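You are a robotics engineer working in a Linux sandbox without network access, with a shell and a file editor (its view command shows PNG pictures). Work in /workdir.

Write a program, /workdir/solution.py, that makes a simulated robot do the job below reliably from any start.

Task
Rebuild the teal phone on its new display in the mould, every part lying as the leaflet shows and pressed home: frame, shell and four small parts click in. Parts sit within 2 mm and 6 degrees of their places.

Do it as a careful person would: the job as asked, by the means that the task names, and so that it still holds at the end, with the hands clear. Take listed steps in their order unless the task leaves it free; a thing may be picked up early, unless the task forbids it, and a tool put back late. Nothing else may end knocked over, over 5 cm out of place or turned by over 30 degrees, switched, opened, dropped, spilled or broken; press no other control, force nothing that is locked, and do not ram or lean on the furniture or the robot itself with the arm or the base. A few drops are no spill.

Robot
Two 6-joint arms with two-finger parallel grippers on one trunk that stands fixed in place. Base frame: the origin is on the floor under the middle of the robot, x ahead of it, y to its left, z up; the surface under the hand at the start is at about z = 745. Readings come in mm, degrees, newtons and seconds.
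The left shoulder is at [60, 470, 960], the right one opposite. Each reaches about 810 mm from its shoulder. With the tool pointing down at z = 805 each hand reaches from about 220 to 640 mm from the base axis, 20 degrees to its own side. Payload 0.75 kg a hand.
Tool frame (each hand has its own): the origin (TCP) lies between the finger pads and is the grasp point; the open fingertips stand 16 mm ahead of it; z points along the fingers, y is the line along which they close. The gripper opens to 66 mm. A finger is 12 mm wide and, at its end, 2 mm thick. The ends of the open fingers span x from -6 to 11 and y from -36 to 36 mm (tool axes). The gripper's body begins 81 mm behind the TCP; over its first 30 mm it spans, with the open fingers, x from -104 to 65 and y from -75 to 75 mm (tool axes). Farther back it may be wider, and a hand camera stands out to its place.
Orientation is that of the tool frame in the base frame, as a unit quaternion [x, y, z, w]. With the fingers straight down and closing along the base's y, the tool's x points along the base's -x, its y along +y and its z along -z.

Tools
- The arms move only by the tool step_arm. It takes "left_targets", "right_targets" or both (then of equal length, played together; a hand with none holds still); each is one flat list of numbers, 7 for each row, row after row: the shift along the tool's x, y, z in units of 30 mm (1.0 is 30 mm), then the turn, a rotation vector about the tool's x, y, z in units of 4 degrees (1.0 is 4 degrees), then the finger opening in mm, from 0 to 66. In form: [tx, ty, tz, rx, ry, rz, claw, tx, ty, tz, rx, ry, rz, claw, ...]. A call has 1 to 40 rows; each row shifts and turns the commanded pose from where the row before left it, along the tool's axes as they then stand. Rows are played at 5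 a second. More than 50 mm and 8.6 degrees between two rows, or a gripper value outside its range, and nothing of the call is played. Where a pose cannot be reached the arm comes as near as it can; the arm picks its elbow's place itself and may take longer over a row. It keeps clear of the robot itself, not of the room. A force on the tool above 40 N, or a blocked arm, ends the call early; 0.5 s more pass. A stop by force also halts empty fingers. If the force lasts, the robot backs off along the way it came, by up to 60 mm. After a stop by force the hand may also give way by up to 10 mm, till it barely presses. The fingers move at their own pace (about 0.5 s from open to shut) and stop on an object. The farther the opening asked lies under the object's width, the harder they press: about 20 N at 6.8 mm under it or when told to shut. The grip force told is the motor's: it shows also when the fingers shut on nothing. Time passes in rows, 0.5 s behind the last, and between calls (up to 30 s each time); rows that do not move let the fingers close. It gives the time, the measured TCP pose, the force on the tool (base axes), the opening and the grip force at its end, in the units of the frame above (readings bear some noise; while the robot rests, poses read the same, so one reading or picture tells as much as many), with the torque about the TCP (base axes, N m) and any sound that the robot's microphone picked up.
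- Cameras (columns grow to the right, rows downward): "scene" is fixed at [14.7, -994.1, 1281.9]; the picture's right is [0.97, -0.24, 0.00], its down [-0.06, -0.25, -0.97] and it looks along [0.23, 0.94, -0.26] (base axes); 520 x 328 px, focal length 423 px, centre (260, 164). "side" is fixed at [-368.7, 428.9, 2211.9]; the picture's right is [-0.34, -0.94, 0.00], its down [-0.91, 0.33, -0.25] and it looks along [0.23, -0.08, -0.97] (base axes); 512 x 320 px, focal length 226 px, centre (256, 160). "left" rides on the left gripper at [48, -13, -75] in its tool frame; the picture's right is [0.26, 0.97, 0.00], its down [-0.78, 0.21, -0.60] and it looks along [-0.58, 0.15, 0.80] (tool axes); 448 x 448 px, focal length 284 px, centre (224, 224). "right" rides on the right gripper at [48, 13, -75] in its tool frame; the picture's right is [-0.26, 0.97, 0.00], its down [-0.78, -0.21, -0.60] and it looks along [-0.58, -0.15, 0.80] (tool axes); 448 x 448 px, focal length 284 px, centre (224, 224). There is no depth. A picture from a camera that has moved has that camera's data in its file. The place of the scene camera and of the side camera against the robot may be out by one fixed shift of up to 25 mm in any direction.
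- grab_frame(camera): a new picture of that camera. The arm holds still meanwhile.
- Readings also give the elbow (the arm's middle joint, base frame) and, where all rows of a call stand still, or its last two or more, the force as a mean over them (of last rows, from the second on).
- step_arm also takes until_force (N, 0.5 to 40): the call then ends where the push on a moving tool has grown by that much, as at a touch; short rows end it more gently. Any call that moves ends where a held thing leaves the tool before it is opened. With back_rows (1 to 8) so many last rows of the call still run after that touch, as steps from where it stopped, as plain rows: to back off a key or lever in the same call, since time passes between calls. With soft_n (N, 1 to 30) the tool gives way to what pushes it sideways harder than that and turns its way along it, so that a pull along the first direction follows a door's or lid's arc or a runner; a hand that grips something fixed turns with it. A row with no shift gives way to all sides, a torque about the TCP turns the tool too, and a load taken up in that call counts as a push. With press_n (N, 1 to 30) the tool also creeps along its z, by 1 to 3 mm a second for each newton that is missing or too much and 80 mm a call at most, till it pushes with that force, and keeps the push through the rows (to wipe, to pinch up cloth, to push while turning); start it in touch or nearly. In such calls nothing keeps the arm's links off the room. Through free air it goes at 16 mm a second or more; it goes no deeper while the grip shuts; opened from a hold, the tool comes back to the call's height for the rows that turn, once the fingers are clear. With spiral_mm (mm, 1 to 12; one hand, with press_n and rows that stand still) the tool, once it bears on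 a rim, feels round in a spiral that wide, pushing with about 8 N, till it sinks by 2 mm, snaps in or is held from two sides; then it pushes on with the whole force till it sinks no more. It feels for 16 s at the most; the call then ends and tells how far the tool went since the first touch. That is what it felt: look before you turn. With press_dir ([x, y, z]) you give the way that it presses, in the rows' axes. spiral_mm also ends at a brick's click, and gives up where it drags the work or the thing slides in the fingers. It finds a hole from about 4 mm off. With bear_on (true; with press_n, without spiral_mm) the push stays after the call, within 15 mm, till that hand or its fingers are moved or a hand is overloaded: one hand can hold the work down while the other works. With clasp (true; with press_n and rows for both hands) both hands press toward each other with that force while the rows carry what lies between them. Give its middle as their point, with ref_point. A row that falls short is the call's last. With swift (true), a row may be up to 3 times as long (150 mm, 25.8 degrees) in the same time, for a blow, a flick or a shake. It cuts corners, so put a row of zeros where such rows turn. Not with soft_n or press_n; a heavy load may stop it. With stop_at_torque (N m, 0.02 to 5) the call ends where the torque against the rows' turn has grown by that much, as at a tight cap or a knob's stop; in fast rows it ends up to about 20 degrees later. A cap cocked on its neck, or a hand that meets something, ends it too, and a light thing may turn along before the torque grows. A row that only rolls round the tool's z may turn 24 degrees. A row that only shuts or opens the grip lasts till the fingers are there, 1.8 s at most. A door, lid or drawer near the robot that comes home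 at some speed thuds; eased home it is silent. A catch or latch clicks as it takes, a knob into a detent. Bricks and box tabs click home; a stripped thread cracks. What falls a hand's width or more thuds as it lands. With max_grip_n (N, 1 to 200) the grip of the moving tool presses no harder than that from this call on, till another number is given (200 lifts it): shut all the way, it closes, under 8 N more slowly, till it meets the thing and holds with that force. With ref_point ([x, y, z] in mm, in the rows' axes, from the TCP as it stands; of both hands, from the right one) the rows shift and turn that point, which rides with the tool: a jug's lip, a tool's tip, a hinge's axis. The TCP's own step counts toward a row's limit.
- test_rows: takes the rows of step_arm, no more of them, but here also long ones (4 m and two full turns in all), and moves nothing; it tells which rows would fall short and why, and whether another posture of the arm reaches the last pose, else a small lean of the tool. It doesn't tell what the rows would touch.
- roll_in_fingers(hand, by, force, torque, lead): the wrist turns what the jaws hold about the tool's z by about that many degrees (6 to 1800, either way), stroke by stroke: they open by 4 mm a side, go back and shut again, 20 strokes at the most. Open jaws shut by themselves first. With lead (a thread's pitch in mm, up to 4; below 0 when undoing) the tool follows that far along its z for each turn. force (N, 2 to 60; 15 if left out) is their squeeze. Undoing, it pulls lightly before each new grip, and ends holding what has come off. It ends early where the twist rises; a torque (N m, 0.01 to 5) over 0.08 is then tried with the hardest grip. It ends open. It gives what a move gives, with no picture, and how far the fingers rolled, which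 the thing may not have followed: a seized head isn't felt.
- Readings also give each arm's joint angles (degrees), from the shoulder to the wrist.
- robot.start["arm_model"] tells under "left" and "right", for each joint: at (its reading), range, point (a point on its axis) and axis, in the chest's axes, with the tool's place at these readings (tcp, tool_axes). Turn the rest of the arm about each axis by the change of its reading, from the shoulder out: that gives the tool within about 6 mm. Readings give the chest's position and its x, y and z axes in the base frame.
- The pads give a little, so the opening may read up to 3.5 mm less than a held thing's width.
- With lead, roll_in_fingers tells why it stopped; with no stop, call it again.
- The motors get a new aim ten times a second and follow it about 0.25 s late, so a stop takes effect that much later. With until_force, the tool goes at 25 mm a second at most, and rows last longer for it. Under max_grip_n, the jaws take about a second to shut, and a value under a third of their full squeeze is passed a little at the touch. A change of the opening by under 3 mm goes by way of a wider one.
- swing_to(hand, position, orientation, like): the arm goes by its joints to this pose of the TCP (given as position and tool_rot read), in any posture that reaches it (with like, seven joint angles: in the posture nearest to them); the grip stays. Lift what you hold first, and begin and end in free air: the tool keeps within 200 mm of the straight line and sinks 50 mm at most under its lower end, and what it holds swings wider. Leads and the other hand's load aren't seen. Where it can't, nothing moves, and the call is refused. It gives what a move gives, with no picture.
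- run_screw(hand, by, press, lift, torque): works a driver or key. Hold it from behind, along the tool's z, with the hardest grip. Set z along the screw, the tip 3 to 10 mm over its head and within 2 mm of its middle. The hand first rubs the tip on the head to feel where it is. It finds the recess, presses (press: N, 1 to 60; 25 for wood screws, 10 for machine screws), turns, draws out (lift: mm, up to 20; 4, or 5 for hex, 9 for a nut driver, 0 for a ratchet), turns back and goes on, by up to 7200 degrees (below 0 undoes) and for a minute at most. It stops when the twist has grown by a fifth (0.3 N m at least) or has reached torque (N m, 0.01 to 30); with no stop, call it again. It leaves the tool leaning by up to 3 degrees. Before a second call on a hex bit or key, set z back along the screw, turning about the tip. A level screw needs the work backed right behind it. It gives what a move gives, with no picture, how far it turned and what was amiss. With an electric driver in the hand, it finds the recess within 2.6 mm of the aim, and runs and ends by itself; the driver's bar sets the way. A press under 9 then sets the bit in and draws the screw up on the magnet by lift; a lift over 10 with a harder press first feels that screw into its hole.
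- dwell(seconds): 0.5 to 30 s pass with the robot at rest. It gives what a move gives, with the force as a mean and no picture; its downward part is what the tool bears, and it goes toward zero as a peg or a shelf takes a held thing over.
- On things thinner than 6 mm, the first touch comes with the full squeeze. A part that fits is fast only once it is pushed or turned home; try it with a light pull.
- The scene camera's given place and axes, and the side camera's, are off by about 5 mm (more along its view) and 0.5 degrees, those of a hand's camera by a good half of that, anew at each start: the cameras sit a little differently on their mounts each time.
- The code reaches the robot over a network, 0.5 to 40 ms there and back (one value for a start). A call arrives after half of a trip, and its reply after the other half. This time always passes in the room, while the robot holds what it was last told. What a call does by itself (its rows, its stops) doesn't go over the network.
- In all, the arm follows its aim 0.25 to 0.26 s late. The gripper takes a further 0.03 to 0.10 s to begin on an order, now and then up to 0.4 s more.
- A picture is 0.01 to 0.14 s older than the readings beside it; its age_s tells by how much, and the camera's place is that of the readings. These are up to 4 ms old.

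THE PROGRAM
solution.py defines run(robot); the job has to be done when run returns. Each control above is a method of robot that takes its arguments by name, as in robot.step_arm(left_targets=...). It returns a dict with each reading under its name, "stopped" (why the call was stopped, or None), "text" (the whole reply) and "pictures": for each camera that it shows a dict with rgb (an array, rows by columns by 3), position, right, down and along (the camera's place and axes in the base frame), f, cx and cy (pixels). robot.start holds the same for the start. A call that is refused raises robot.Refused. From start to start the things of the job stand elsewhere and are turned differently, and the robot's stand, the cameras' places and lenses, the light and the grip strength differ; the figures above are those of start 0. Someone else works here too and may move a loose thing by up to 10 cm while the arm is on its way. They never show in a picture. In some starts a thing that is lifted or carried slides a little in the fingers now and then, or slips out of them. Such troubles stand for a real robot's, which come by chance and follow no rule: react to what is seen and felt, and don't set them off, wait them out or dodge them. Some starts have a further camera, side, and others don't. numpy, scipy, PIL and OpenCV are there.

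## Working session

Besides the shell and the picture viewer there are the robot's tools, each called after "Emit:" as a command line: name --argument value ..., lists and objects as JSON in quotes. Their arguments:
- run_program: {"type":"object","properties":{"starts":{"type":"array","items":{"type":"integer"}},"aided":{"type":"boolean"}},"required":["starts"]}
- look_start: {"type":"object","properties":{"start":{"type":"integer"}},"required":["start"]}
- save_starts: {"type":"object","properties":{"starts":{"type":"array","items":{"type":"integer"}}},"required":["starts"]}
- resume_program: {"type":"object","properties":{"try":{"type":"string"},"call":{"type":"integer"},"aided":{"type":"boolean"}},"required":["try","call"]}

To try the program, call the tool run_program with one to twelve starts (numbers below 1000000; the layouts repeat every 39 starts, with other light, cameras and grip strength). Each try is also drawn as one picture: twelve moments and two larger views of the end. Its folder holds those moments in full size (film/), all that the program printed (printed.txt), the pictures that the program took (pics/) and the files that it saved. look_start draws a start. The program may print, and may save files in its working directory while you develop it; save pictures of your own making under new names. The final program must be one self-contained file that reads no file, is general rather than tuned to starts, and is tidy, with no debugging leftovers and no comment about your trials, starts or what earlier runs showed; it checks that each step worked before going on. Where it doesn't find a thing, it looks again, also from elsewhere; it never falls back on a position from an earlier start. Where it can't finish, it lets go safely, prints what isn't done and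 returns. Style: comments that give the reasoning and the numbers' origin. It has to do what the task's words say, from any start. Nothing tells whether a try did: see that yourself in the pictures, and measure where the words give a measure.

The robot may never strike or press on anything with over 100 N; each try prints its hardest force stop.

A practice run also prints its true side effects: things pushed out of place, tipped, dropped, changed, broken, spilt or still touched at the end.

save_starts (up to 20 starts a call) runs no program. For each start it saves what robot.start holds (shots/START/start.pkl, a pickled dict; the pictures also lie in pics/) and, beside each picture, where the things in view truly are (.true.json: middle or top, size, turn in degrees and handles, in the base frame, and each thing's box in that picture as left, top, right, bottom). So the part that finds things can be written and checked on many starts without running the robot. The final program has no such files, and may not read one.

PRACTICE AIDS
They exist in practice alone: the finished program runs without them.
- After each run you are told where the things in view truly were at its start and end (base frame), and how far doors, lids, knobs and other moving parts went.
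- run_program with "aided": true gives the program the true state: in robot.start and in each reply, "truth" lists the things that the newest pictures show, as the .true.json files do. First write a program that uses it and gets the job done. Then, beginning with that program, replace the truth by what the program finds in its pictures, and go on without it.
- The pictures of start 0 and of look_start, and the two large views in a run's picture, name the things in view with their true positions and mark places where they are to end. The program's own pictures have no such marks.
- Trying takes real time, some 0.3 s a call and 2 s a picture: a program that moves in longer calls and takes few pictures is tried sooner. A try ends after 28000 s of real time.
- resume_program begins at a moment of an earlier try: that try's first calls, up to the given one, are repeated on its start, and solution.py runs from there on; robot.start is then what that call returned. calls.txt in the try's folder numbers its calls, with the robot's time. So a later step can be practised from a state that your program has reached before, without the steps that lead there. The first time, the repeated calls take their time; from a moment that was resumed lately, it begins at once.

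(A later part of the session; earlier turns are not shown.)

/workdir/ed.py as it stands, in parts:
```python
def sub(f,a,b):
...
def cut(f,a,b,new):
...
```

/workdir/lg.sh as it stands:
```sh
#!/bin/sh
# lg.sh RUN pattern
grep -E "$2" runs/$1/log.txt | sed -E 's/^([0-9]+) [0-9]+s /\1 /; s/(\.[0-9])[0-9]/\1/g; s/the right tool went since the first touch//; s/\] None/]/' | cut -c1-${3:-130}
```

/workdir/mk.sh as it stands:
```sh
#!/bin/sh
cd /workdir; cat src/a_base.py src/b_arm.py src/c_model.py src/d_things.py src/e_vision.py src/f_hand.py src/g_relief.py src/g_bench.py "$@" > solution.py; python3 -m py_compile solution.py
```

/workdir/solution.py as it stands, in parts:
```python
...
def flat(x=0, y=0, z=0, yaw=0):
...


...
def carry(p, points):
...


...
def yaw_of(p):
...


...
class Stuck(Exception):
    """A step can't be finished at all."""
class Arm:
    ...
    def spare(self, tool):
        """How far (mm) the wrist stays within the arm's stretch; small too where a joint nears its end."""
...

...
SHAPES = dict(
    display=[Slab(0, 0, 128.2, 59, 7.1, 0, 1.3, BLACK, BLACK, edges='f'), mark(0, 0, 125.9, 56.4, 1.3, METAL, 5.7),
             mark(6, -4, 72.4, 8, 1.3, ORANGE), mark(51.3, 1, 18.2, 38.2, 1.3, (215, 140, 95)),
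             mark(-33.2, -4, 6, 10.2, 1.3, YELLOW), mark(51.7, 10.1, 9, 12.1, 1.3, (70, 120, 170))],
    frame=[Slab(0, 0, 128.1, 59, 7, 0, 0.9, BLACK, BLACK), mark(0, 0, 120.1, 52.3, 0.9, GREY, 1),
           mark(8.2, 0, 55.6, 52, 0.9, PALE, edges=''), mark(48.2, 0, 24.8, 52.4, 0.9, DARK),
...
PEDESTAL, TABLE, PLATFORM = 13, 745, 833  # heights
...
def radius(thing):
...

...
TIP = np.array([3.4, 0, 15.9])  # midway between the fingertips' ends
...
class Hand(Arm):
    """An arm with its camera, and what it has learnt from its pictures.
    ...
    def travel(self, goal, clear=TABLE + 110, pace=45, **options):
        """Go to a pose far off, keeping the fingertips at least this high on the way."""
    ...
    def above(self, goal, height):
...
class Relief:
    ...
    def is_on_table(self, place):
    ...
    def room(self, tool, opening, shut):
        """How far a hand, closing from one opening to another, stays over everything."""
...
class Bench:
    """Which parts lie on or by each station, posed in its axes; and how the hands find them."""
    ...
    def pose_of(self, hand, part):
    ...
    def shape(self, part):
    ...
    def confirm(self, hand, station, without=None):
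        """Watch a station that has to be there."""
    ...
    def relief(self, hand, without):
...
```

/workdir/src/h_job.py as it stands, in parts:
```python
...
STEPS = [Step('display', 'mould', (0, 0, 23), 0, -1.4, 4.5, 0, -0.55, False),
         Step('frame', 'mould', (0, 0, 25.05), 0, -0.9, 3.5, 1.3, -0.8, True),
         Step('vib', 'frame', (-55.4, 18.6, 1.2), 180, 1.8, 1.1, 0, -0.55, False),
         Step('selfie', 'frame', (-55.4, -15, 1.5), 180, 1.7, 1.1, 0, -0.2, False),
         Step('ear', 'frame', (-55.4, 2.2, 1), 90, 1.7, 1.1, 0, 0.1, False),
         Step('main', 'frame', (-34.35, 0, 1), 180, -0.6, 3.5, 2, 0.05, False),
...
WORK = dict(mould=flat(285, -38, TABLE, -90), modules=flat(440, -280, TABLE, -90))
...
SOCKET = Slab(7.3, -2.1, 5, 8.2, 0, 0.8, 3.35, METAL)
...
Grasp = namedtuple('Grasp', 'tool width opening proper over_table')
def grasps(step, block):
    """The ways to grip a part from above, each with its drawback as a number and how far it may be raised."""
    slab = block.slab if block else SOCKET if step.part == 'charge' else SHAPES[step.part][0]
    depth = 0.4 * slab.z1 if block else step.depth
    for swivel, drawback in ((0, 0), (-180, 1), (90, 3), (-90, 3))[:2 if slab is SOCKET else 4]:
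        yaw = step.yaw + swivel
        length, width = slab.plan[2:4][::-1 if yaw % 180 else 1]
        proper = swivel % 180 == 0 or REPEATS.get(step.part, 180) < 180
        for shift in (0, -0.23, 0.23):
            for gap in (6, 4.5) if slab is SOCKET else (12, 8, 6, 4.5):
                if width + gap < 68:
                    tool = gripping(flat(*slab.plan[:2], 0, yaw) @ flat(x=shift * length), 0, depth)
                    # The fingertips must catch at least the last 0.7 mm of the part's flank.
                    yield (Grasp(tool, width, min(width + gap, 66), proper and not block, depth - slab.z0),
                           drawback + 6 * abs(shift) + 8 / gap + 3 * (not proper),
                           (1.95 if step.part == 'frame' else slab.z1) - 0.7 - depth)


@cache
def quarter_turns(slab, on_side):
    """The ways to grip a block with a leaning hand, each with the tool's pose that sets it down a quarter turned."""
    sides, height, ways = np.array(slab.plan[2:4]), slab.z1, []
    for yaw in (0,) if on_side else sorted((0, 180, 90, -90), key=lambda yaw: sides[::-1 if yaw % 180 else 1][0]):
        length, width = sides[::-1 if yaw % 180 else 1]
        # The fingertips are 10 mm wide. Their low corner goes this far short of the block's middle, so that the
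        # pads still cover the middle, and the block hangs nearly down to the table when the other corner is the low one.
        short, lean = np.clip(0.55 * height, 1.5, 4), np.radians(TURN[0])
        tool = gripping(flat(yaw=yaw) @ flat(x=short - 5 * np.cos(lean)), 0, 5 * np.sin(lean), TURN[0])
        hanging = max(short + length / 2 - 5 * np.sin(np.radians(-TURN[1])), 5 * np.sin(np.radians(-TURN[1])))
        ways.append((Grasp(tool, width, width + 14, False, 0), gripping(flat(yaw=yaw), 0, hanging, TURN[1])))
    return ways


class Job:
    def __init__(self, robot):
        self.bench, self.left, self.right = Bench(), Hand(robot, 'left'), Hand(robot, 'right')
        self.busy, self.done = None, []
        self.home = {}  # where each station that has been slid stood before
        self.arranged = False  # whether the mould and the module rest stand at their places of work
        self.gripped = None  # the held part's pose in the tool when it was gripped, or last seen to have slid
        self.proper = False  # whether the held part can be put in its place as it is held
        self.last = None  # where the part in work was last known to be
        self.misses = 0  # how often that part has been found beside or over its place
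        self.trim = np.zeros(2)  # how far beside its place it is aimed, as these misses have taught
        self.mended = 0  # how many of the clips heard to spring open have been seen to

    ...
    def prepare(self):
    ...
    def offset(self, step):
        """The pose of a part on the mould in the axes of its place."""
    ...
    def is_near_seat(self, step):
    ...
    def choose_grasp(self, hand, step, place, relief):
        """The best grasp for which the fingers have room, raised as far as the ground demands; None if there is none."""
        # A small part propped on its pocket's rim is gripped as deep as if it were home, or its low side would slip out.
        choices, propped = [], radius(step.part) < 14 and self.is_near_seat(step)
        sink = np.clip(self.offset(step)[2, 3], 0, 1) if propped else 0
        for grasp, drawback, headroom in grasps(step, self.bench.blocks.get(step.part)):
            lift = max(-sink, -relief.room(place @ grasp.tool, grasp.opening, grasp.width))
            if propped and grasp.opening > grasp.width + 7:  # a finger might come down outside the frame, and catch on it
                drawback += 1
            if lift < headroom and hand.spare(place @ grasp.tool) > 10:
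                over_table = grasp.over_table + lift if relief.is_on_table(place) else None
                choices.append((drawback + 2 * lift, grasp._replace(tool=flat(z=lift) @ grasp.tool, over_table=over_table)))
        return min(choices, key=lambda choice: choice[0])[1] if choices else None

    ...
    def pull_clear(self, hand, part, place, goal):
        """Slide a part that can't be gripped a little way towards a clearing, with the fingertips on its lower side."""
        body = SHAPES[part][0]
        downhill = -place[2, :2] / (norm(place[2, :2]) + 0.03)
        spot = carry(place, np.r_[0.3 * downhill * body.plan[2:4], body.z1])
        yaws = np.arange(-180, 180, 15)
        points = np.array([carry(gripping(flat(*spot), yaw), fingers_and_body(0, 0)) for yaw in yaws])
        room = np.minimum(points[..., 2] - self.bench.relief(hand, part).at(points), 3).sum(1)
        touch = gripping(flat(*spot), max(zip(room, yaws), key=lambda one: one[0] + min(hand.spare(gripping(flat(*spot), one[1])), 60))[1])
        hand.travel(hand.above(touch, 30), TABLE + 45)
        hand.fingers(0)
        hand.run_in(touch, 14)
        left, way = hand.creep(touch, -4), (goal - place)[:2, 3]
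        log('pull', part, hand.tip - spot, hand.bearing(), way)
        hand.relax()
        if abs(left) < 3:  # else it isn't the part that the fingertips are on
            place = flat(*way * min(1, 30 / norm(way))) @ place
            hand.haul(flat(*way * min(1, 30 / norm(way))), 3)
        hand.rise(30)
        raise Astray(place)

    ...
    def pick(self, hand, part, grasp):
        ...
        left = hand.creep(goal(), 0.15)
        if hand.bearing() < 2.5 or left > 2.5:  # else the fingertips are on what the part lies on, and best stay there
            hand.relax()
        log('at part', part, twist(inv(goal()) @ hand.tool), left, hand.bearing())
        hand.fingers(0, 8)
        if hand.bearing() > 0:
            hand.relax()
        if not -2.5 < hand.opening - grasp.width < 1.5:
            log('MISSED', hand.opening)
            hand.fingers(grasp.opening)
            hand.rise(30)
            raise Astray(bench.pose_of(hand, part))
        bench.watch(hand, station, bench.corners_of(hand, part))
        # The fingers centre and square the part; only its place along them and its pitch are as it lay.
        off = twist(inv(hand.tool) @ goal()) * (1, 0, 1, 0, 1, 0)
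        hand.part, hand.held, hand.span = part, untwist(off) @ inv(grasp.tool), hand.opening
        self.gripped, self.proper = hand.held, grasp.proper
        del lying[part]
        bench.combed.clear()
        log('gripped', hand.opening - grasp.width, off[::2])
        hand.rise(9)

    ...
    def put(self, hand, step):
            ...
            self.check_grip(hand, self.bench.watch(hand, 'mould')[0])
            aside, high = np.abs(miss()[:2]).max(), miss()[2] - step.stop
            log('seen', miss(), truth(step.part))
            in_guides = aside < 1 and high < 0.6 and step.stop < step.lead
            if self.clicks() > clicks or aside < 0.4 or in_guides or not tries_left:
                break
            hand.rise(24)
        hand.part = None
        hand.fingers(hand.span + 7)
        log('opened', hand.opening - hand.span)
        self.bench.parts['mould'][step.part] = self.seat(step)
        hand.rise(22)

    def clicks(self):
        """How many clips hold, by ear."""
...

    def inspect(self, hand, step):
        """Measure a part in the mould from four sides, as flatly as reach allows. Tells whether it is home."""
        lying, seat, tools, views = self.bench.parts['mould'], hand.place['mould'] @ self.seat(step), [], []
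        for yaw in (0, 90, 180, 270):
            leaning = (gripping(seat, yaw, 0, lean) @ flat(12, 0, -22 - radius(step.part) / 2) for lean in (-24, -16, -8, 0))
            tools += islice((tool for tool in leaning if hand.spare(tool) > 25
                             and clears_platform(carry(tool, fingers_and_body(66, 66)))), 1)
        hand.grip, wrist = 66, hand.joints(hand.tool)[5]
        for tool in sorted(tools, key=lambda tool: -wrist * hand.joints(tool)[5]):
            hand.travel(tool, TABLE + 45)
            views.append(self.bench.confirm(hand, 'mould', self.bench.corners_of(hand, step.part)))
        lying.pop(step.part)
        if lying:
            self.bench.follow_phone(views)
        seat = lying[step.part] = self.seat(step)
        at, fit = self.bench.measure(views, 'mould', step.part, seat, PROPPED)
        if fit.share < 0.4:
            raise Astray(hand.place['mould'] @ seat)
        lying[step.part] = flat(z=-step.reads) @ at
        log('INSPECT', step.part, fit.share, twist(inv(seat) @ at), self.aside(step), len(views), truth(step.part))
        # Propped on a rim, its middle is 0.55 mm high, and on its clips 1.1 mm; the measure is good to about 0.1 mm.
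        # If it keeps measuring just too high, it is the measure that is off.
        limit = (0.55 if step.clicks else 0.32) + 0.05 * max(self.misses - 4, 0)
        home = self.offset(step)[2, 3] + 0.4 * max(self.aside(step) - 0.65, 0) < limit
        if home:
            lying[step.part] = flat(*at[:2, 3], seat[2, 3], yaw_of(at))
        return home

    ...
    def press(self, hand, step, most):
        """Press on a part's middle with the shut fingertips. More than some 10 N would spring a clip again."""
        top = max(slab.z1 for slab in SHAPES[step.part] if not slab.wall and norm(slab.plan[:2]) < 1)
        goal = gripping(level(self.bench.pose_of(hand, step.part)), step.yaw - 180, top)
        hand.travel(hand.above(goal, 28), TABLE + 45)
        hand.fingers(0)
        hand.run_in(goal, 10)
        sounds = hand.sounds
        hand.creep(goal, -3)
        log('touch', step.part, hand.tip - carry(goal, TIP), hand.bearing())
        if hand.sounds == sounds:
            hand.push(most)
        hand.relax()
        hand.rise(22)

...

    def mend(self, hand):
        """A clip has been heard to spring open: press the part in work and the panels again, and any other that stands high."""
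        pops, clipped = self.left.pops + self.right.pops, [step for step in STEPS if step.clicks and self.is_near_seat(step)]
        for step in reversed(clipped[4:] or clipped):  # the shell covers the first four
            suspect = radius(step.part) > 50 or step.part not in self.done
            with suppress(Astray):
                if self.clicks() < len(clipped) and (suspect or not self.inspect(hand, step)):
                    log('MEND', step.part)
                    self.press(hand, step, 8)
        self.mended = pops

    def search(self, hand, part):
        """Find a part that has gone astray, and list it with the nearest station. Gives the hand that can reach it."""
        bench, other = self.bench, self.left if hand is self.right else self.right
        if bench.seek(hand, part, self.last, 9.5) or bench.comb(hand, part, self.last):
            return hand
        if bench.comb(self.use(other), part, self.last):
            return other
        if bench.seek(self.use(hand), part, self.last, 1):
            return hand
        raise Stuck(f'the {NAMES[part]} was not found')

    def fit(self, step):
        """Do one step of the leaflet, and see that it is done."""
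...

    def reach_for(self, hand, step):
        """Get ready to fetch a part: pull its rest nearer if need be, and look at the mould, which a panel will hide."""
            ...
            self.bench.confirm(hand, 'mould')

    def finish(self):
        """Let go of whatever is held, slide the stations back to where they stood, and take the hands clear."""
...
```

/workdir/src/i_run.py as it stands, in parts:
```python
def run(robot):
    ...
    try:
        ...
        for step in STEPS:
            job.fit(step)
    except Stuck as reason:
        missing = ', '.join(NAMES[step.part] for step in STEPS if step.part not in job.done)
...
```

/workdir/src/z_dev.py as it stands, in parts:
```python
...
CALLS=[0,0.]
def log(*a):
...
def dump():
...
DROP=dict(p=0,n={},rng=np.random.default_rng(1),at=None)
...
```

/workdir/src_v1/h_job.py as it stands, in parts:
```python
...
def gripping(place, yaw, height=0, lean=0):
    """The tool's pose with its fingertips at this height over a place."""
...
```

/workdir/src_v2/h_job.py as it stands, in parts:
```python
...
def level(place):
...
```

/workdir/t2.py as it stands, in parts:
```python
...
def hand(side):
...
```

```bash
cd /workdir && cat > e7.py <<'EOF'
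from ed import *
sub('h_job',"        hand.fingers(hand.span + 7)\n","        hand.fingers(hand.span + (4 if hand.span < 20 else 7))  # any wider, they would shove a small part's neighbours\n")
cut('h_job','    def mend(','    def search(','''    def mend(self, hand):
        """A clip has been heard to spring open, which needn't show: press each part that has clips, gently at first."""
        pops, clipped = self.left.pops + self.right.pops, [step for step in STEPS if step.clicks and self.is_near_seat(step)]
        for most in (5, 8):
            for step in reversed(clipped[4:] or clipped):  # the shell covers the first four
                if self.clicks() < len(clipped):
                    log('MEND', step.part)
                    self.press(hand, step, most)
        self.mended = pops

''')
sub('h_job',"""        goal = gripping(level(self.bench.pose_of(hand, step.part)), step.yaw - 180, top)
        hand.travel(hand.above(goal, 28), TABLE + 45)
        hand.fingers(0)
""","""        spot = gripping(level(self.bench.parts['mould'][step.part]), step.yaw - 180, top)
        hand.grip = 66
        hand.travel(hand.above(hand.place['mould'] @ spot, 28), TABLE + 45)
        self.bench.confirm(hand, 'mould')
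        goal = hand.place['mould'] @ spot
        hand.fingers(0)
""")
# grasps: further shifts for small parts
cut('h_job',"        for shift in (0, -0.23, 0.23):","@cache\ndef quarter_turns",'''        # Beside an obstacle, a small part can be taken with no more than the pads' edges on its middle.
        for shift in (0, -0.23 * length, 0.23 * length) + (-4, 4) * (length < 14):
            for gap in (6, 4.5) if slab is SOCKET else (12, 8, 6, 4.5):
                if width + gap < 68:
                    tool = gripping(flat(*slab.plan[:2], 0, yaw) @ flat(x=shift), 0, depth)
                    proper = square and abs(shift) < length / 4
                    # The fingertips must catch at least the last 0.7 mm of the part's flank.
                    yield (Grasp(tool, width, min(width + gap, 66), proper and not block, depth - slab.z0),
                           drawback + 6 * abs(shift) / length + 8 / gap + 3 * (not proper),
                           (1.95 if step.part == 'frame' else slab.z1) - 0.7 - depth)


''')
sub('h_job',"        proper = swivel % 180 == 0 or","        square = swivel % 180 == 0 or")
cut('h_job',"        choices, propped = [], radius","        return min(choices, key",'''        choices, near = [], self.is_near_seat(step)
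        sink = np.clip(self.offset(step)[2, 3], 0, 1) if near and radius(step.part) < 14 else 0
        for grasp, drawback, headroom in grasps(step, self.bench.blocks.get(step.part)):
            lift = max(-sink, -relief.room(place @ grasp.tool, grasp.opening, grasp.width))
            if lift < headroom and hand.spare(place @ grasp.tool) > 10:
                if near or self.snags:  # opened wide, a finger may come down outside the frame and catch on its rim
                    drawback += abs(grasp.opening - grasp.width - 6) / 3
                lift = min(lift + 0.3 * self.snags, headroom)
                over_table = grasp.over_table + lift if relief.is_on_table(place) else None
                choices.append((drawback + 2 * lift, grasp._replace(tool=flat(z=lift) @ grasp.tool, over_table=over_table)))
''')
sub('h_job',"""            log('MISSED', hand.opening)
""","""            log('MISSED', hand.opening)
            self.snags = self.snags + 1 if hand.opening > grasp.width else 0
""")
sub('h_job',"        self.gripped, self.proper = hand.held, grasp.proper\n","        self.gripped, self.proper, self.snags = hand.held, grasp.proper, 0\n")
sub('h_job',"        self.mended = 0 ","        self.snags = 0  # how often in a row the fingers have caught on something else as they closed on it\n        self.mended = 0 ")
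sub('h_job','''        body = SHAPES[part][0]
        downhill''','''        body = self.bench.shape(part)[0]
        downhill''')
sub('h_job',"def inspect(self, hand, step):","def inspect(self, hand, step, slack=0):")
sub('h_job',"+ 0.05 * max(self.misses - 4, 0)\n","+ 0.05 * max(self.misses - 4, 0) + slack\n")
sub('h_job',"    def reach_for(",'''    def review(self):
        """Before the shell covers them, see that no small part has since been jolted out of its pocket."""
        for step in (step for step in STEPS if not step.clicks and radius(step.part) < 20):
            try:
                home = self.inspect(self.use(self.right), step, 0.4)
            except Trouble:
                home = False
            if not home:
                self.done.remove(step.part)
                self.fit(step)

    def reach_for(''')
sub('i_run',"""            job.fit(step)
""","""            if step.part == 'shell':
                job.review()
            job.fit(step)
""")
EOF
python3 e7.py
cat > x16.py <<'EOF'
_use=Job.use
def use(self,hand):
    if CALLS[1]>3000 and hand and not getattr(self,'over',0):self.over=1;raise Stuck('test time')
    return _use(self,hand)
Job.use=use
WIDE=dict(on=False,part=None)
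_fingers=Hand.fingers
def fingers(self,opening,force=200):
    if WIDE['on'] and WIDE['part'] in('cam','jack') and self.part is None and self.span and abs(opening-self.span-4)<1e-6:
        opening+=5;log('WIDE')
    _fingers(self,opening,force)
Hand.fingers=fingers
_hop=hop
def hop(job,hand,k,count,place):
    _hop(job,hand,k,count,place)
    if k==0 and hand.part=='jack' and WIDE['drop']>0 and count>24:WIDE['drop']-=1;DROP['at']=count-1-4*int(DROP['rng'].integers(1,3))
def run(robot):
  try:
    import os
    n=int(os.getcwd().split('start')[-1]) if 'start' in os.getcwd() else 0
    seed=int(abs(robot.start['left_position'][0])*10+abs(robot.start['right_position'][1])*10)
    DROP['rng']=np.random.default_rng(seed);n=n or seed
    WIDE['on']=n%2==0;WIDE['drop']=2*(n%2);log('MODE',n,os.getcwd(),WIDE)
    J=Job(robot)
    try:
        J.prepare()
        for step in STEPS:
            WIDE['part']=step.part
            if step.part=='shell':log('REVIEW');J.review()
            J.fit(step);log('DONE',step.part)
    except Stuck as e:log('STUCK',repr(e))
    J.finish();log('FINISHED',J.clicks(),len(J.done))
  except (Trouble,Stuck) as e:log('STUCK',repr(e))
  except Exception:
    import traceback;log('CRASH',traceback.format_exc())
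  finally:dump()
EOF
./mk.sh src/h_job.py src/z_dev.py x16.py && python3 chk.py; cat > t.py <<'EOF'
exec(open('solution.py').read())
class A(Arm):
    def __init__(s):s.shoulder=np.array([60,-470,960.]);s.mirror=1;s.place=dict(WORK)
h=A();J=Job.__new__(Job);J.bench=Bench();J.snags=0
import time
for st in STEPS[2:12]+STEPS[13:]:
    t=time.time();g=J.choose_grasp(h,st,J.bench.pose_of(h,st.part),J.bench.relief(h,st.part));print(st.part,carry(g.tool,TIP).round(2),round(yaw_of(g.tool)),g[1:],round(time.time()-t,2))
J.bench.parts['mould'].update(display=flat(0,0,23),frame=flat(0,0,25.05))
st=STEPS[10]
for y in (39.2,40,41,42):
  for yaw in (0,30,90):
    g=J.choose_grasp(h,st,WORK['mould']@flat(55,y+3.5*np.sin(np.radians(yaw)),13.6,yaw),J.bench.relief(h,st.part));print(y,yaw,g and (carry(g.tool,TIP).round(2),round(yaw_of(g.tool)),g[1:]))
EOF
python3 t.py
```

```text
attrs {'CORNER', '_replace', 'SIZE', '__dict__'}
unused ['save', 'restore', 'run', 'HANDS']
vib [0.  0.  1.8] 0 (8.3, 20.3, True, None) 0.02
selfie [0.  0.  1.7] 0 (8.1, 20.1, True, None) 0.02
ear [0.  0.  1.7] -90 (6.6, 18.6, True, None) 0.02
main [ 0.   0.  -0.6] 0 (50.1, 62.1, True, None) 0.01
shield [0.  0.  0.5] 0 (25.2, 37.2, True, None) 0.02
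cam [0.  0.  1.4] -90 (11, 23, True, None) 0.02
charge [ 7.3 -2.1  1.8] 180 (8.2, 14.2, True, None) 0.01
speaker [0. 0. 2.] -90 (18.9, 30.9, True, None) 0.02
jack [0. 0. 2.] 180 (6.45, 18.45, True, None) 0.02
batt [0. 0. 2.] 180 (43.2, 55.2, True, None) 0.02
glass [0.  0.  1.1] 0 (12, 24, True, None) 0.02
39.2 0 (array([0., 4., 2.]), -90, (13.5, 25.5, False, None))
39.2 30 None
39.2 90 (array([0., 0., 2.]), 180, (6.45, 18.45, True, None))
40 0 (array([0., 4., 2.]), -90, (13.5, 25.5, False, None))
40 30 (array([4., 0., 2.]), 180, (6.45, 14.45, False, None))
40 90 (array([0., 0., 2.]), 180, (6.45, 18.45, True, None))
41 0 (array([0.  , 1.48, 2.  ]), -90, (13.5, 25.5, False, None))
41 30 (array([3.1, 0. , 2. ]), 180, (6.45, 18.45, True, None))
41 90 (array([0., 0., 2.]), 180, (6.45, 18.45, True, None))
42 0 (array([0.  , 1.48, 2.  ]), -90, (13.5, 25.5, False, None))
42 30 (array([3.1, 0. , 2. ]), 180, (6.45, 18.45, True, None))
42 90 (array([0., 0., 2.]), 180, (6.45, 18.45, True, None))
```

```bash
cd /workdir && cat mk.sh && cat x16.py && wc -l src/*.py solution.py && ls runs | tail -12
```

```text
#!/bin/sh
cd /workdir; cat src/a_base.py src/b_arm.py src/c_model.py src/d_things.py src/e_vision.py src/f_hand.py src/g_relief.py src/g_bench.py "$@" > solution.py; python3 -m py_compile solution.py
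_use=Job.use
def use(self,hand):
    if CALLS[1]>3000 and hand and not getattr(self,'over',0):self.over=1;raise Stuck('test time')
    return _use(self,hand)
Job.use=use
WIDE=dict(on=False,part=None)
_fingers=Hand.fingers
def fingers(self,opening,force=200):
    if WIDE['on'] and WIDE['part'] in('cam','jack') and self.part is None and self.span and abs(opening-self.span-4)<1e-6:
        opening+=5;log('WIDE')
    _fingers(self,opening,force)
Hand.fingers=fingers
_hop=hop
def hop(job,hand,k,count,place):
    _hop(job,hand,k,count,place)
    if k==0 and hand.part=='jack' and WIDE['drop']>0 and count>24:WIDE['drop']-=1;DROP['at']=count-1-4*int(DROP['rng'].integers(1,3))
def run(robot):
  try:
    import os
    n=int(os.getcwd().split('start')[-1]) if 'start' in os.getcwd() else 0
    seed=int(abs(robot.start['left_position'][0])*10+abs(robot.start['right_position'][1])*10)
    DROP['rng']=np.random.default_rng(seed);n=n or seed
    WIDE['on']=n%2==0;WIDE['drop']=2*(n%2);log('MODE',n,os.getcwd(),WIDE)
    J=Job(robot)
    try:
        J.prepare()
        for step in STEPS:
            WIDE['part']=step.part
            if step.part=='shell':log('REVIEW');J.review()
            J.fit(step);log('DONE',step.part)
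    except Stuck as e:log('STUCK',repr(e))
    J.finish();log('FINISHED',J.clicks(),len(J.done))
  except (Trouble,Stuck) as e:log('STUCK',repr(e))
  except Exception:
    import traceback;log('CRASH',traceback.format_exc())
  finally:dump()
    67 src/a_base.py
   133 src/b_arm.py
    72 src/c_model.py
   117 src/d_things.py
   247 src/e_vision.py
   244 src/f_hand.py
   214 src/g_bench.py
   213 src/g_relief.py
   656 src/h_job.py
    17 src/i_run.py
    73 src/z_dev.py
  2072 solution.py
  4125 total
034_start11
034_start14
034_start18
034_start19
035_start20
035_start21
035_start22
035_start23
035_start24
035_start25
035_start27
035_start28
```

Emit:
run_program --starts '[30,32,33,34,35,36]' --aided true

```text
start 30: the program ran to its end; ended at 3126 s after 2365 calls; force stops 0; side effects: none; picture: runs/036_start30/film.png
truly, at the start (base frame, mm): small display middle [419.0, 305.0, 759.0], turned -61.0 degrees; earpiece middle [396.0, -139.0, 760.0], turned -74.0 degrees; selfie camera middle [409.0, -183.0, 760.0], turned -74.0 degrees; vibration motor middle [384.0, -95.0, 760.0], turned -74.0 degrees; main board middle [514.0, -64.0, 759.0], turned -74.0 degrees; charging board middle [530.0, -118.0, 760.0], turned -74.0 degrees; headphone jack middle [423.0, -233.0, 760.0], turned -74.0 degrees; slim battery middle [550.0, -189.0, 760.0], turned -74.0 degrees; mid frame middle [498.0, 348.0, 760.0], turned -61.0 degrees; main camera middle [438.0, -80.0, 760.0], turned -74.0 degrees; shield lid middle [452.0, -130.0, 759.0], turned -74.0 degrees; loudspeaker middle [467.0, -182.0, 760.0], turned -74.0 degrees; teal phone shell middle [577.0, 391.0, 762.0], turned -61.0 degrees; camera glass middle [481.0, -232.0, 759.0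], turned -74.0 degrees; module rest middle [480.0, -149.0, 751.0], turned -74.0 degrees; display mould middle [510.0, 105.0, 758.0], turned -90.0 degrees
truly, at the end (base frame, mm): small display middle [289.0, -85.0, 772.0], turned -77.0 degrees; main board middle [282.0, -52.0, 774.0], turned -76.0 degrees; charging board middle [302.0, -132.0, 779.0], turned -88.0 degrees; slim battery middle [292.0, -93.0, 778.0], turned -76.0 degrees; mid frame middle [289.0, -85.0, 776.0], turned -76.0 degrees; shield lid middle [272.0, -51.0, 775.0], turned -76.0 degrees; loudspeaker middle [283.0, -137.0, 780.0], turned -77.0 degrees; teal phone shell middle [578.0, 392.0, 762.0], turned -61.0 degrees; panel rest middle [499.0, 349.0, 751.0], turned -61.0 degrees; module rest middle [491.0, -157.0, 751.0], turned -78.0 degrees; display mould middle [291.0, -38.0, 758.0], turned -86.0 degrees; red phone middle [650.0, -675.0, 785.0], turned -90.0 degrees
Not done: the mould is not back at its place (the mould was not found).

start 32: the program ran to its end; ended at 1302 s after 1378 calls; force stops 0; side effects: none; picture: runs/036_start32/film.png
truly, at the start (base frame, mm): small display middle [419.0, 346.0, 759.0], turned -100.0 degrees; earpiece middle [401.0, -96.0, 760.0], turned -97.0 degrees; selfie camera middle [395.0, -142.0, 760.0], turned -97.0 degrees; vibration motor middle [407.0, -50.0, 760.0], turned -97.0 degrees; main board middle [539.0, -73.0, 759.0], turned -97.0 degrees; charging board middle [532.0, -129.0, 760.0], turned -97.0 degrees; headphone jack middle [389.0, -193.0, 760.0], turned -97.0 degrees; slim battery middle [523.0, -202.0, 760.0], turned -97.0 degrees; mid frame middle [508.0, 331.0, 760.0], turned -100.0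 degrees; main camera middle [462.0, -58.0, 760.0], turned -97.0 degrees; shield lid middle [456.0, -109.0, 759.0], turned -97.0 degrees; loudspeaker middle [449.0, -163.0, 760.0], turned -97.0 degrees; teal phone shell middle [597.0, 315.0, 762.0], turned -100.0 degrees; camera glass middle [442.0, -214.0, 759.0], turned -97.0 degrees; module rest middle [474.0, -138.0, 751.0], turned -97.0 degrees; display mould middle [510.0, 105.0, 758.0], turned -90.0 degrees
truly, at the end (base frame, mm): small display middle [512.0, 105.0, 768.0], turned -95.0 degrees; main board middle [514.0, 139.0, 772.0], turned -95.0 degrees; slim battery middle [511.0, 96.0, 773.0], turned -95.0 degrees; mid frame middle [512.0, 105.0, 771.0], turned -95.0 degrees; teal phone shell middle [512.0, 105.0, 774.0], turned -95.0 degrees; camera glass middle [529.0, 143.0, 778.0], turned -96.0 degrees; panel rest middle [490.0, 336.0, 751.0], turned -100.0 degrees; module rest middle [476.0, -141.0, 751.0], turned -96.0 degrees; display mould middle [511.0, 104.0, 758.0], turned -95.0 degrees; red phone middle [650.0, -675.0, 785.0], turned -90.0 degrees

start 33: the program ran to its end; ended at 1339 s after 1382 calls; force stops 0; side effects: none; picture: runs/036_start33/film.png
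truly, at the start (base frame, mm): small display middle [370.0, 352.0, 759.0], turned -98.0 degrees; earpiece middle [473.0, -158.0, 760.0], turned -68.0 degrees; selfie camera middle [490.0, -201.0, 760.0], turned -68.0 degrees; vibration motor middle [456.0, -115.0, 760.0], turned -68.0 degrees; main board middle [582.0, -71.0, 759.0], turned -68.0 degrees; charging board middle [603.0, -123.0, 760.0], turned -68.0 degrees; headphone jack middle [509.0, -249.0, 760.0], turned -68.0 degrees; slim battery middle [631.0, -192.0, 760.0], turned -68.0 degrees; mid frame middle [459.0, 340.0, 760.0], turned -98.0 degrees; main camera middle [508.0, -95.0, 760.0], turned -68.0 degrees; shield lid middle [527.0, -143.0, 759.0], turned -68.0 degrees; loudspeaker middle [547.0, -193.0, 760.0], turned -68.0 degrees; teal phone shell middle [548.0, 327.0, 762.0], turned -98.0 degrees; camera glass middle [566.0, -241.0, 759.0], turned -68.0 degrees; module rest middle [557.0, -159.0, 751.0], turned -68.0 degrees; display mould middle [510.0, 105.0, 758.0], turned -90.0 degrees
truly, at the end (base frame, mm): small display middle [507.0, 100.0, 768.0], turned -96.0 degrees; main board middle [511.0, 134.0, 772.0], turned -97.0 degrees; slim battery middle [506.0, 91.0, 773.0], turned -96.0 degrees; mid frame middle [507.0, 100.0, 771.0], turned -97.0 degrees; teal phone shell middle [507.0, 100.0, 774.0], turned -97.0 degrees; camera glass middle [525.0, 137.0, 778.0], turned -86.0 degrees; panel rest middle [459.0, 340.0, 751.0], turned -98.0 degrees; module rest middle [570.0, -173.0, 751.0], turned -83.0 degrees; display mould middle [507.0, 99.0, 758.0], turned -96.0 degrees; red phone middle [650.0, -675.0, 785.0], turned -90.0 degrees

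start 34: the program ran to its end; ended at 1369 s after 1433 calls; force stops 0; side effects: none; picture: runs/036_start34/film.png
truly, at the start (base frame, mm): small display middle [425.0, 321.0, 759.0], turned -90.0 degrees; earpiece middle [440.0, -87.0, 760.0], turned -92.0 degrees; selfie camera middle [438.0, -133.0, 760.0], turned -92.0 degrees; vibration motor middle [442.0, -41.0, 760.0], turned -92.0 degrees; main board middle [575.0, -52.0, 759.0], turned -92.0 degrees; charging board middle [573.0, -108.0, 760.0], turned -92.0 degrees; headphone jack middle [436.0, -185.0, 760.0], turned -92.0 degrees; slim battery middle [570.0, -182.0, 760.0], turned -92.0 degrees; mid frame middle [515.0, 320.0, 760.0], turned -90.0 degrees; main camera middle [498.0, -43.0, 760.0], turned -92.0 degrees; shield lid middle [496.0, -95.0, 759.0], turned -92.0 degrees; loudspeaker middle [493.0, -149.0, 760.0], turned -92.0 degrees; teal phone shell middle [605.0, 320.0, 762.0], turned -90.0 degrees; camera glass middle [491.0, -201.0, 759.0], turned -92.0 degrees; module rest middle [517.0, -122.0, 751.0], turned -92.0 degrees; display mould middle [510.0, 105.0, 758.0], turned -90.0 degrees
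truly, at the end (base frame, mm): small display middle [506.0, 97.0, 768.0], turned -94.0 degrees; main board middle [508.0, 131.0, 772.0], turned -94.0 degrees; slim battery middle [505.0, 88.0, 773.0], turned -95.0 degrees; mid frame middle [506.0, 97.0, 771.0], turned -94.0 degrees; teal phone shell middle [506.0, 97.0, 774.0], turned -94.0 degrees; camera glass middle [523.0, 135.0, 778.0], turned -105.0 degrees; panel rest middle [513.0, 321.0, 751.0], turned -90.0 degrees; module rest middle [521.0, -124.0, 751.0], turned -93.0 degrees; display mould middle [506.0, 97.0, 758.0], turned -94.0 degrees; red phone middle [650.0, -675.0, 785.0], turned -90.0 degrees

start 35: the program ran to its end; ended at 938 s after 1011 calls; force stops 0; side effects: none; picture: runs/036_start35/film.png
truly, at the start (base frame, mm): small display middle [465.0, 351.0, 759.0], turned -94.0 degrees; earpiece middle [429.0, -131.0, 760.0], turned -103.0 degrees; selfie camera middle [418.0, -176.0, 760.0], turned -103.0 degrees; vibration motor middle [439.0, -86.0, 760.0], turned -103.0 degrees; main board middle [568.0, -122.0, 759.0], turned -103.0 degrees; charging board middle [556.0, -177.0, 760.0], turned -103.0 degrees; headphone jack middle [407.0, -227.0, 760.0], turned -103.0 degrees; slim battery middle [539.0, -249.0, 760.0], turned -103.0 degrees; mid frame middle [555.0, 345.0, 760.0], turned -94.0 degrees; main camera middle [494.0, -99.0, 760.0], turned -103.0 degrees; shield lid middle [482.0, -150.0, 759.0], turned -103.0 degrees; loudspeaker middle [470.0, -202.0, 760.0], turned -103.0 degrees; teal phone shell middle [645.0, 339.0, 762.0], turned -94.0 degrees; camera glass middle [458.0, -253.0, 759.0], turned -103.0 degrees; display mould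 middle [510.0, 105.0, 758.0], turned -90.0 degrees; module rest middle [498.0, -180.0, 751.0], turned -103.0 degrees
truly, at the end (base frame, mm): small display middle [269.0, -47.0, 768.0], turned -87.0 degrees; earpiece middle [267.0, 8.0, 772.0], turned -87.0 degrees; selfie camera middle [251.0, 7.0, 773.0], turned -87.0 degrees; vibration motor middle [284.0, 9.0, 772.0], turned -75.0 degrees; main board middle [267.0, -13.0, 772.0], turned -87.0 degrees; charging board middle [274.0, -96.0, 772.0], turned -86.0 degrees; headphone jack middle [317.0, -106.0, 761.0], turned -120.0 degrees; slim battery middle [495.0, -318.0, 760.0], turned -89.0 degrees; mid frame middle [269.0, -47.0, 771.0], turned -87.0 degrees; main camera middle [281.0, -7.0, 773.0], turned -87.0 degrees; shield lid middle [258.0, -11.0, 772.0], turned -87.0 degrees; loudspeaker middle [253.0, -98.0, 773.0], turned -86.0 degrees; teal phone shell middle [645.0, 339.0, 762.0], turned -94.0 degrees; display mould middle [269.0, -47.0, 758.0], turned -87.0 degrees; module rest middle [438.0, -262.0, 751.0], turned -89.0 degrees; panel rest middle [555.0, 345.0, 751.0], turned -94.0 degrees

start 36: the program ran to its end; ended at 1358 s after 1432 calls; force stops 0; side effects: none; picture: runs/036_start36/film.png
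truly, at the start (base frame, mm): small display middle [473.0, 365.0, 759.0], turned -100.0 degrees; earpiece middle [391.0, -117.0, 760.0], turned -76.0 degrees; selfie camera middle [402.0, -162.0, 760.0], turned -76.0 degrees; vibration motor middle [379.0, -73.0, 760.0], turned -76.0 degrees; main board middle [510.0, -45.0, 759.0], turned -76.0 degrees; charging board middle [524.0, -99.0, 760.0], turned -76.0 degrees; headphone jack middle [415.0, -212.0, 760.0], turned -76.0 degrees; slim battery middle [543.0, -171.0, 760.0], turned -76.0 degrees; mid frame middle [562.0, 349.0, 760.0], turned -100.0 degrees; main camera middle [433.0, -59.0, 760.0], turned -76.0 degrees; shield lid middle [446.0, -109.0, 759.0], turned -76.0 degrees; loudspeaker middle [460.0, -161.0, 760.0], turned -76.0 degrees; teal phone shell middle [650.0, 333.0, 762.0], turned -100.0 degrees; camera glass middle [473.0, -212.0, 759.0], turned -76.0 degrees; panel rest middle [562.0, 349.0, 751.0], turned -100.0 degrees; display mould middle [560.0, 105.0, 758.0], turned -90.0 degrees
truly, at the end (base frame, mm): small display middle [540.0, 106.0, 768.0], turned -95.0 degrees; main board middle [543.0, 140.0, 772.0], turned -95.0 degrees; slim battery middle [539.0, 97.0, 773.0], turned -95.0 degrees; mid frame middle [540.0, 106.0, 771.0], turned -95.0 degrees; teal phone shell middle [540.0, 106.0, 774.0], turned -95.0 degrees; camera glass middle [557.0, 144.0, 778.0], turned -96.0 degrees; panel rest middle [559.0, 349.0, 751.0], turned -100.0 degrees; module rest middle [486.0, -140.0, 751.0], turned -86.0 degrees; display mould middle [540.0, 106.0, 758.0], turned -95.0 degrees
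```

```bash
cd /workdir; for s in 30 32 33 34 35 36; do echo "== $s"; ./lg.sh 036_start$s "MODE|FINISHED|STUCK|CRASH|TROUBLE|MEND|pop|STRAY|MISSED|DROPTEST|REVIEW|WIDE" 140; done
```

```text
== 30
0 MODE 30 /workdir/runs/036_start30 {'on': True, 'part': None, 'drop': 0}
109 TROUBLE display Astray [380.9 259.5 768.5]
125 STRAY display panels [386.6 273.9 754.1] [17.3 0.2 -0.0] -61.8 up T [394.0, 275.0, 755.0] yaw -61.0 tilt 17 [745.0, 764.0]
149 MISSED 0.0
153 TROUBLE display Astray [386.4 273.8 753.4]
168 STRAY display panels [392.8 276.2 750.9] [16.2 -0.2 0.0] -61.8 up T [400.0, 278.0, 756.0] yaw -61.0 tilt 19 [745.0, 766.0]
185 TROUBLE display Astray [392.8 276.2 750.9]
194 STRAY display panels [392.0 276.3 755.0] [19.4 0.2 -0.0] -61.8 up T [400.0, 277.0, 756.0] yaw -61.0 tilt 19 [745.0, 766.0]
223 TROUBLE display Astray [399.2 277.1 763.9]
239 STRAY display panels [386.3 279.0 753.6] [17.6 0.2 -0.0] -61.7 up T [394.0, 280.0, 755.0] yaw -61.0 tilt 17 [745.0, 764.0]
270 TROUBLE display Astray [366.6 247.9 767.9]
286 STRAY display panels [374.6 262.3 748.2] [6.6 0.2 -0.0] -63.6 up T [382.0, 263.0, 750.0] yaw -63.0 tilt 7 [745.0, 754.0]
935 TEXT ['heard: snap, pop']
1000 WIDE
1206 WIDE
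1207 TEXT ['heard: pop']
1210 MEND speaker
1220 TEXT ['heard: pop']
1222 MEND cam
1231 TEXT ['heard: pop']
1234 MEND shield
1244 TEXT ['heard: pop']
1248 MEND frame
1261 MEND speaker
1359 REVIEW
1422 TROUBLE charge Astray [294.8 -85.1 784.6]
1431 STRAY charge mould [295.9 -92.0 768.0] [0.0 0.0 0.0] -97.4 up T [297.0, -89.0, 776.0] yaw -97.0 tilt 2 [774.0, 779.0]
1437 TROUBLE charge Trouble the mould is not where it was
1469 TROUBLE charge Astray [296.1 -85.0 781.2]
1478 STRAY charge mould [294.5 -89.8 767.6] [0.0 0.0 0.0] -97.7 up T [296.0, -88.0, 776.0] yaw -97.0 tilt 2 [774.0, 779.0]
1504 MISSED 0.1
1508 TROUBLE charge Astray [294.4 -90.0 770.2]
1519 STRAY charge mould [293.5 -88.2 768.1] [0.0 0.0 0.0] -98.3 up T [295.0, -86.0, 772.0] yaw -98.0 tilt 1 [770.0, 774.0]
1549 TROUBLE charge Astray [295.4 -86.1 784.3]
1558 STRAY charge mould [297.2 -89.7 769.1] [0.0 0.0 0.0] -96.5 up T [298.0, -88.0, 777.0] yaw -96.0 tilt 3 [774.0, 779.0]
1564 TROUBLE charge Trouble the mould is not where it was
1614 TROUBLE charge Astray [296.9 -160.0 749.1]
1625 STRAY charge mould [313.4 -159.8 742.7] [0.0 0.0 0.0] -99.4 up T [295.0, -189.0, 755.0] yaw -102.0 tilt 18 [749.0, 760.0]
1645 MISSED 0.0
1649 TROUBLE charge Astray [313.4 -159.8 745.7]
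1848 STRAY charge mould [291.2 -190.2 742.7] [0.0 0.0 0.0] -105.6 up T [293.0, -188.0, 755.0] yaw -105.0 tilt 18 [749.0, 760.0]
1883 TROUBLE charge Astray [300.0 -136.2 783.7]
2074 STRAY charge mould [314.4 -62.5 773.8] [0.0 0.0 0.0] -90.2 up T [300.0, -145.0, 777.0] yaw -102.0 tilt 1 [775.0, 779.0]
2090 MISSED 0.0
2094 TROUBLE charge Astray [317.0 -60.0 773.8]
2133 STRAY charge mould [306.8 -141.2 742.7] [0.0 0.0 -0.0] 86.6 up T [301.0, -142.0, 777.0] yaw -102.0 tilt 1 [775.0, 780.0]
2151 MISSED 0.0
2155 TROUBLE charge Astray [306.8 -141.2 745.7]
2164 STRAY charge mould [310.7 -168.1 742.7] [0.0 0.0 0.0] -77.5 up T [311.0, -163.0, 757.0] yaw -84.0 tilt 21 [751.0, 763.0]
2199 TROUBLE charge Astray [303.0 -130.0 784.7]
2286 STUCK Stuck('test time')
2289 TROUBLE bring the mould is not where it was
2306 TROUBLE bring the mould was not found
2323 TROUBLE bring the mould was not found
2340 TROUBLE bring the mould was not found
2365 FINISHED 4 11
== 32
0 MODE 32 /workdir/runs/036_start32 {'on': True, 'part': None, 'drop': 0}
764 TEXT ['heard: pop']
765 WIDE
769 MEND cam
988 WIDE
1075 REVIEW
1378 FINISHED 6 14
== 33
0 MODE 33 /workdir/runs/036_start33 {'on': False, 'part': None, 'drop': 2}
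933 DROPTEST jack 14 16
934 TROUBLE jack Astray [311.2 -115.2 780.1]
951 STRAY jack mould [311.7 -116.4 756.4] [0.0 0.0 0.0] -77.5 up T [315.0, -117.0, 761.0] yaw -77.0 tilt 0 [759.0, 763.0]
1100 REVIEW
1382 FINISHED 6 14
== 34
0 MODE 34 /workdir/runs/036_start34 {'on': True, 'part': None, 'drop': 0}
779 WIDE
1010 WIDE
1097 REVIEW
1433 FINISHED 6 14
== 35
0 MODE 35 /workdir/runs/036_start35 {'on': False, 'part': None, 'drop': 2}
995 DROPTEST jack 12 13
996 TROUBLE jack Astray [311.2 -120.6 782.8]
1011 STRAY jack mould [326.6 -119.5 757.8] [0.0 0.0 0.0] 58.5 False T [317.0, -106.0, 761.0] yaw -120.0 tilt 180 [759.0, 763.0]
1011 CRASH Traceback (most recent call last):
== 36
0 MODE 36 /workdir/runs/036_start36 {'on': True, 'part': None, 'drop': 0}
724 TEXT ['heard: snap, pop']
790 WIDE
998 WIDE
1100 REVIEW
1432 FINISHED 6 14
```

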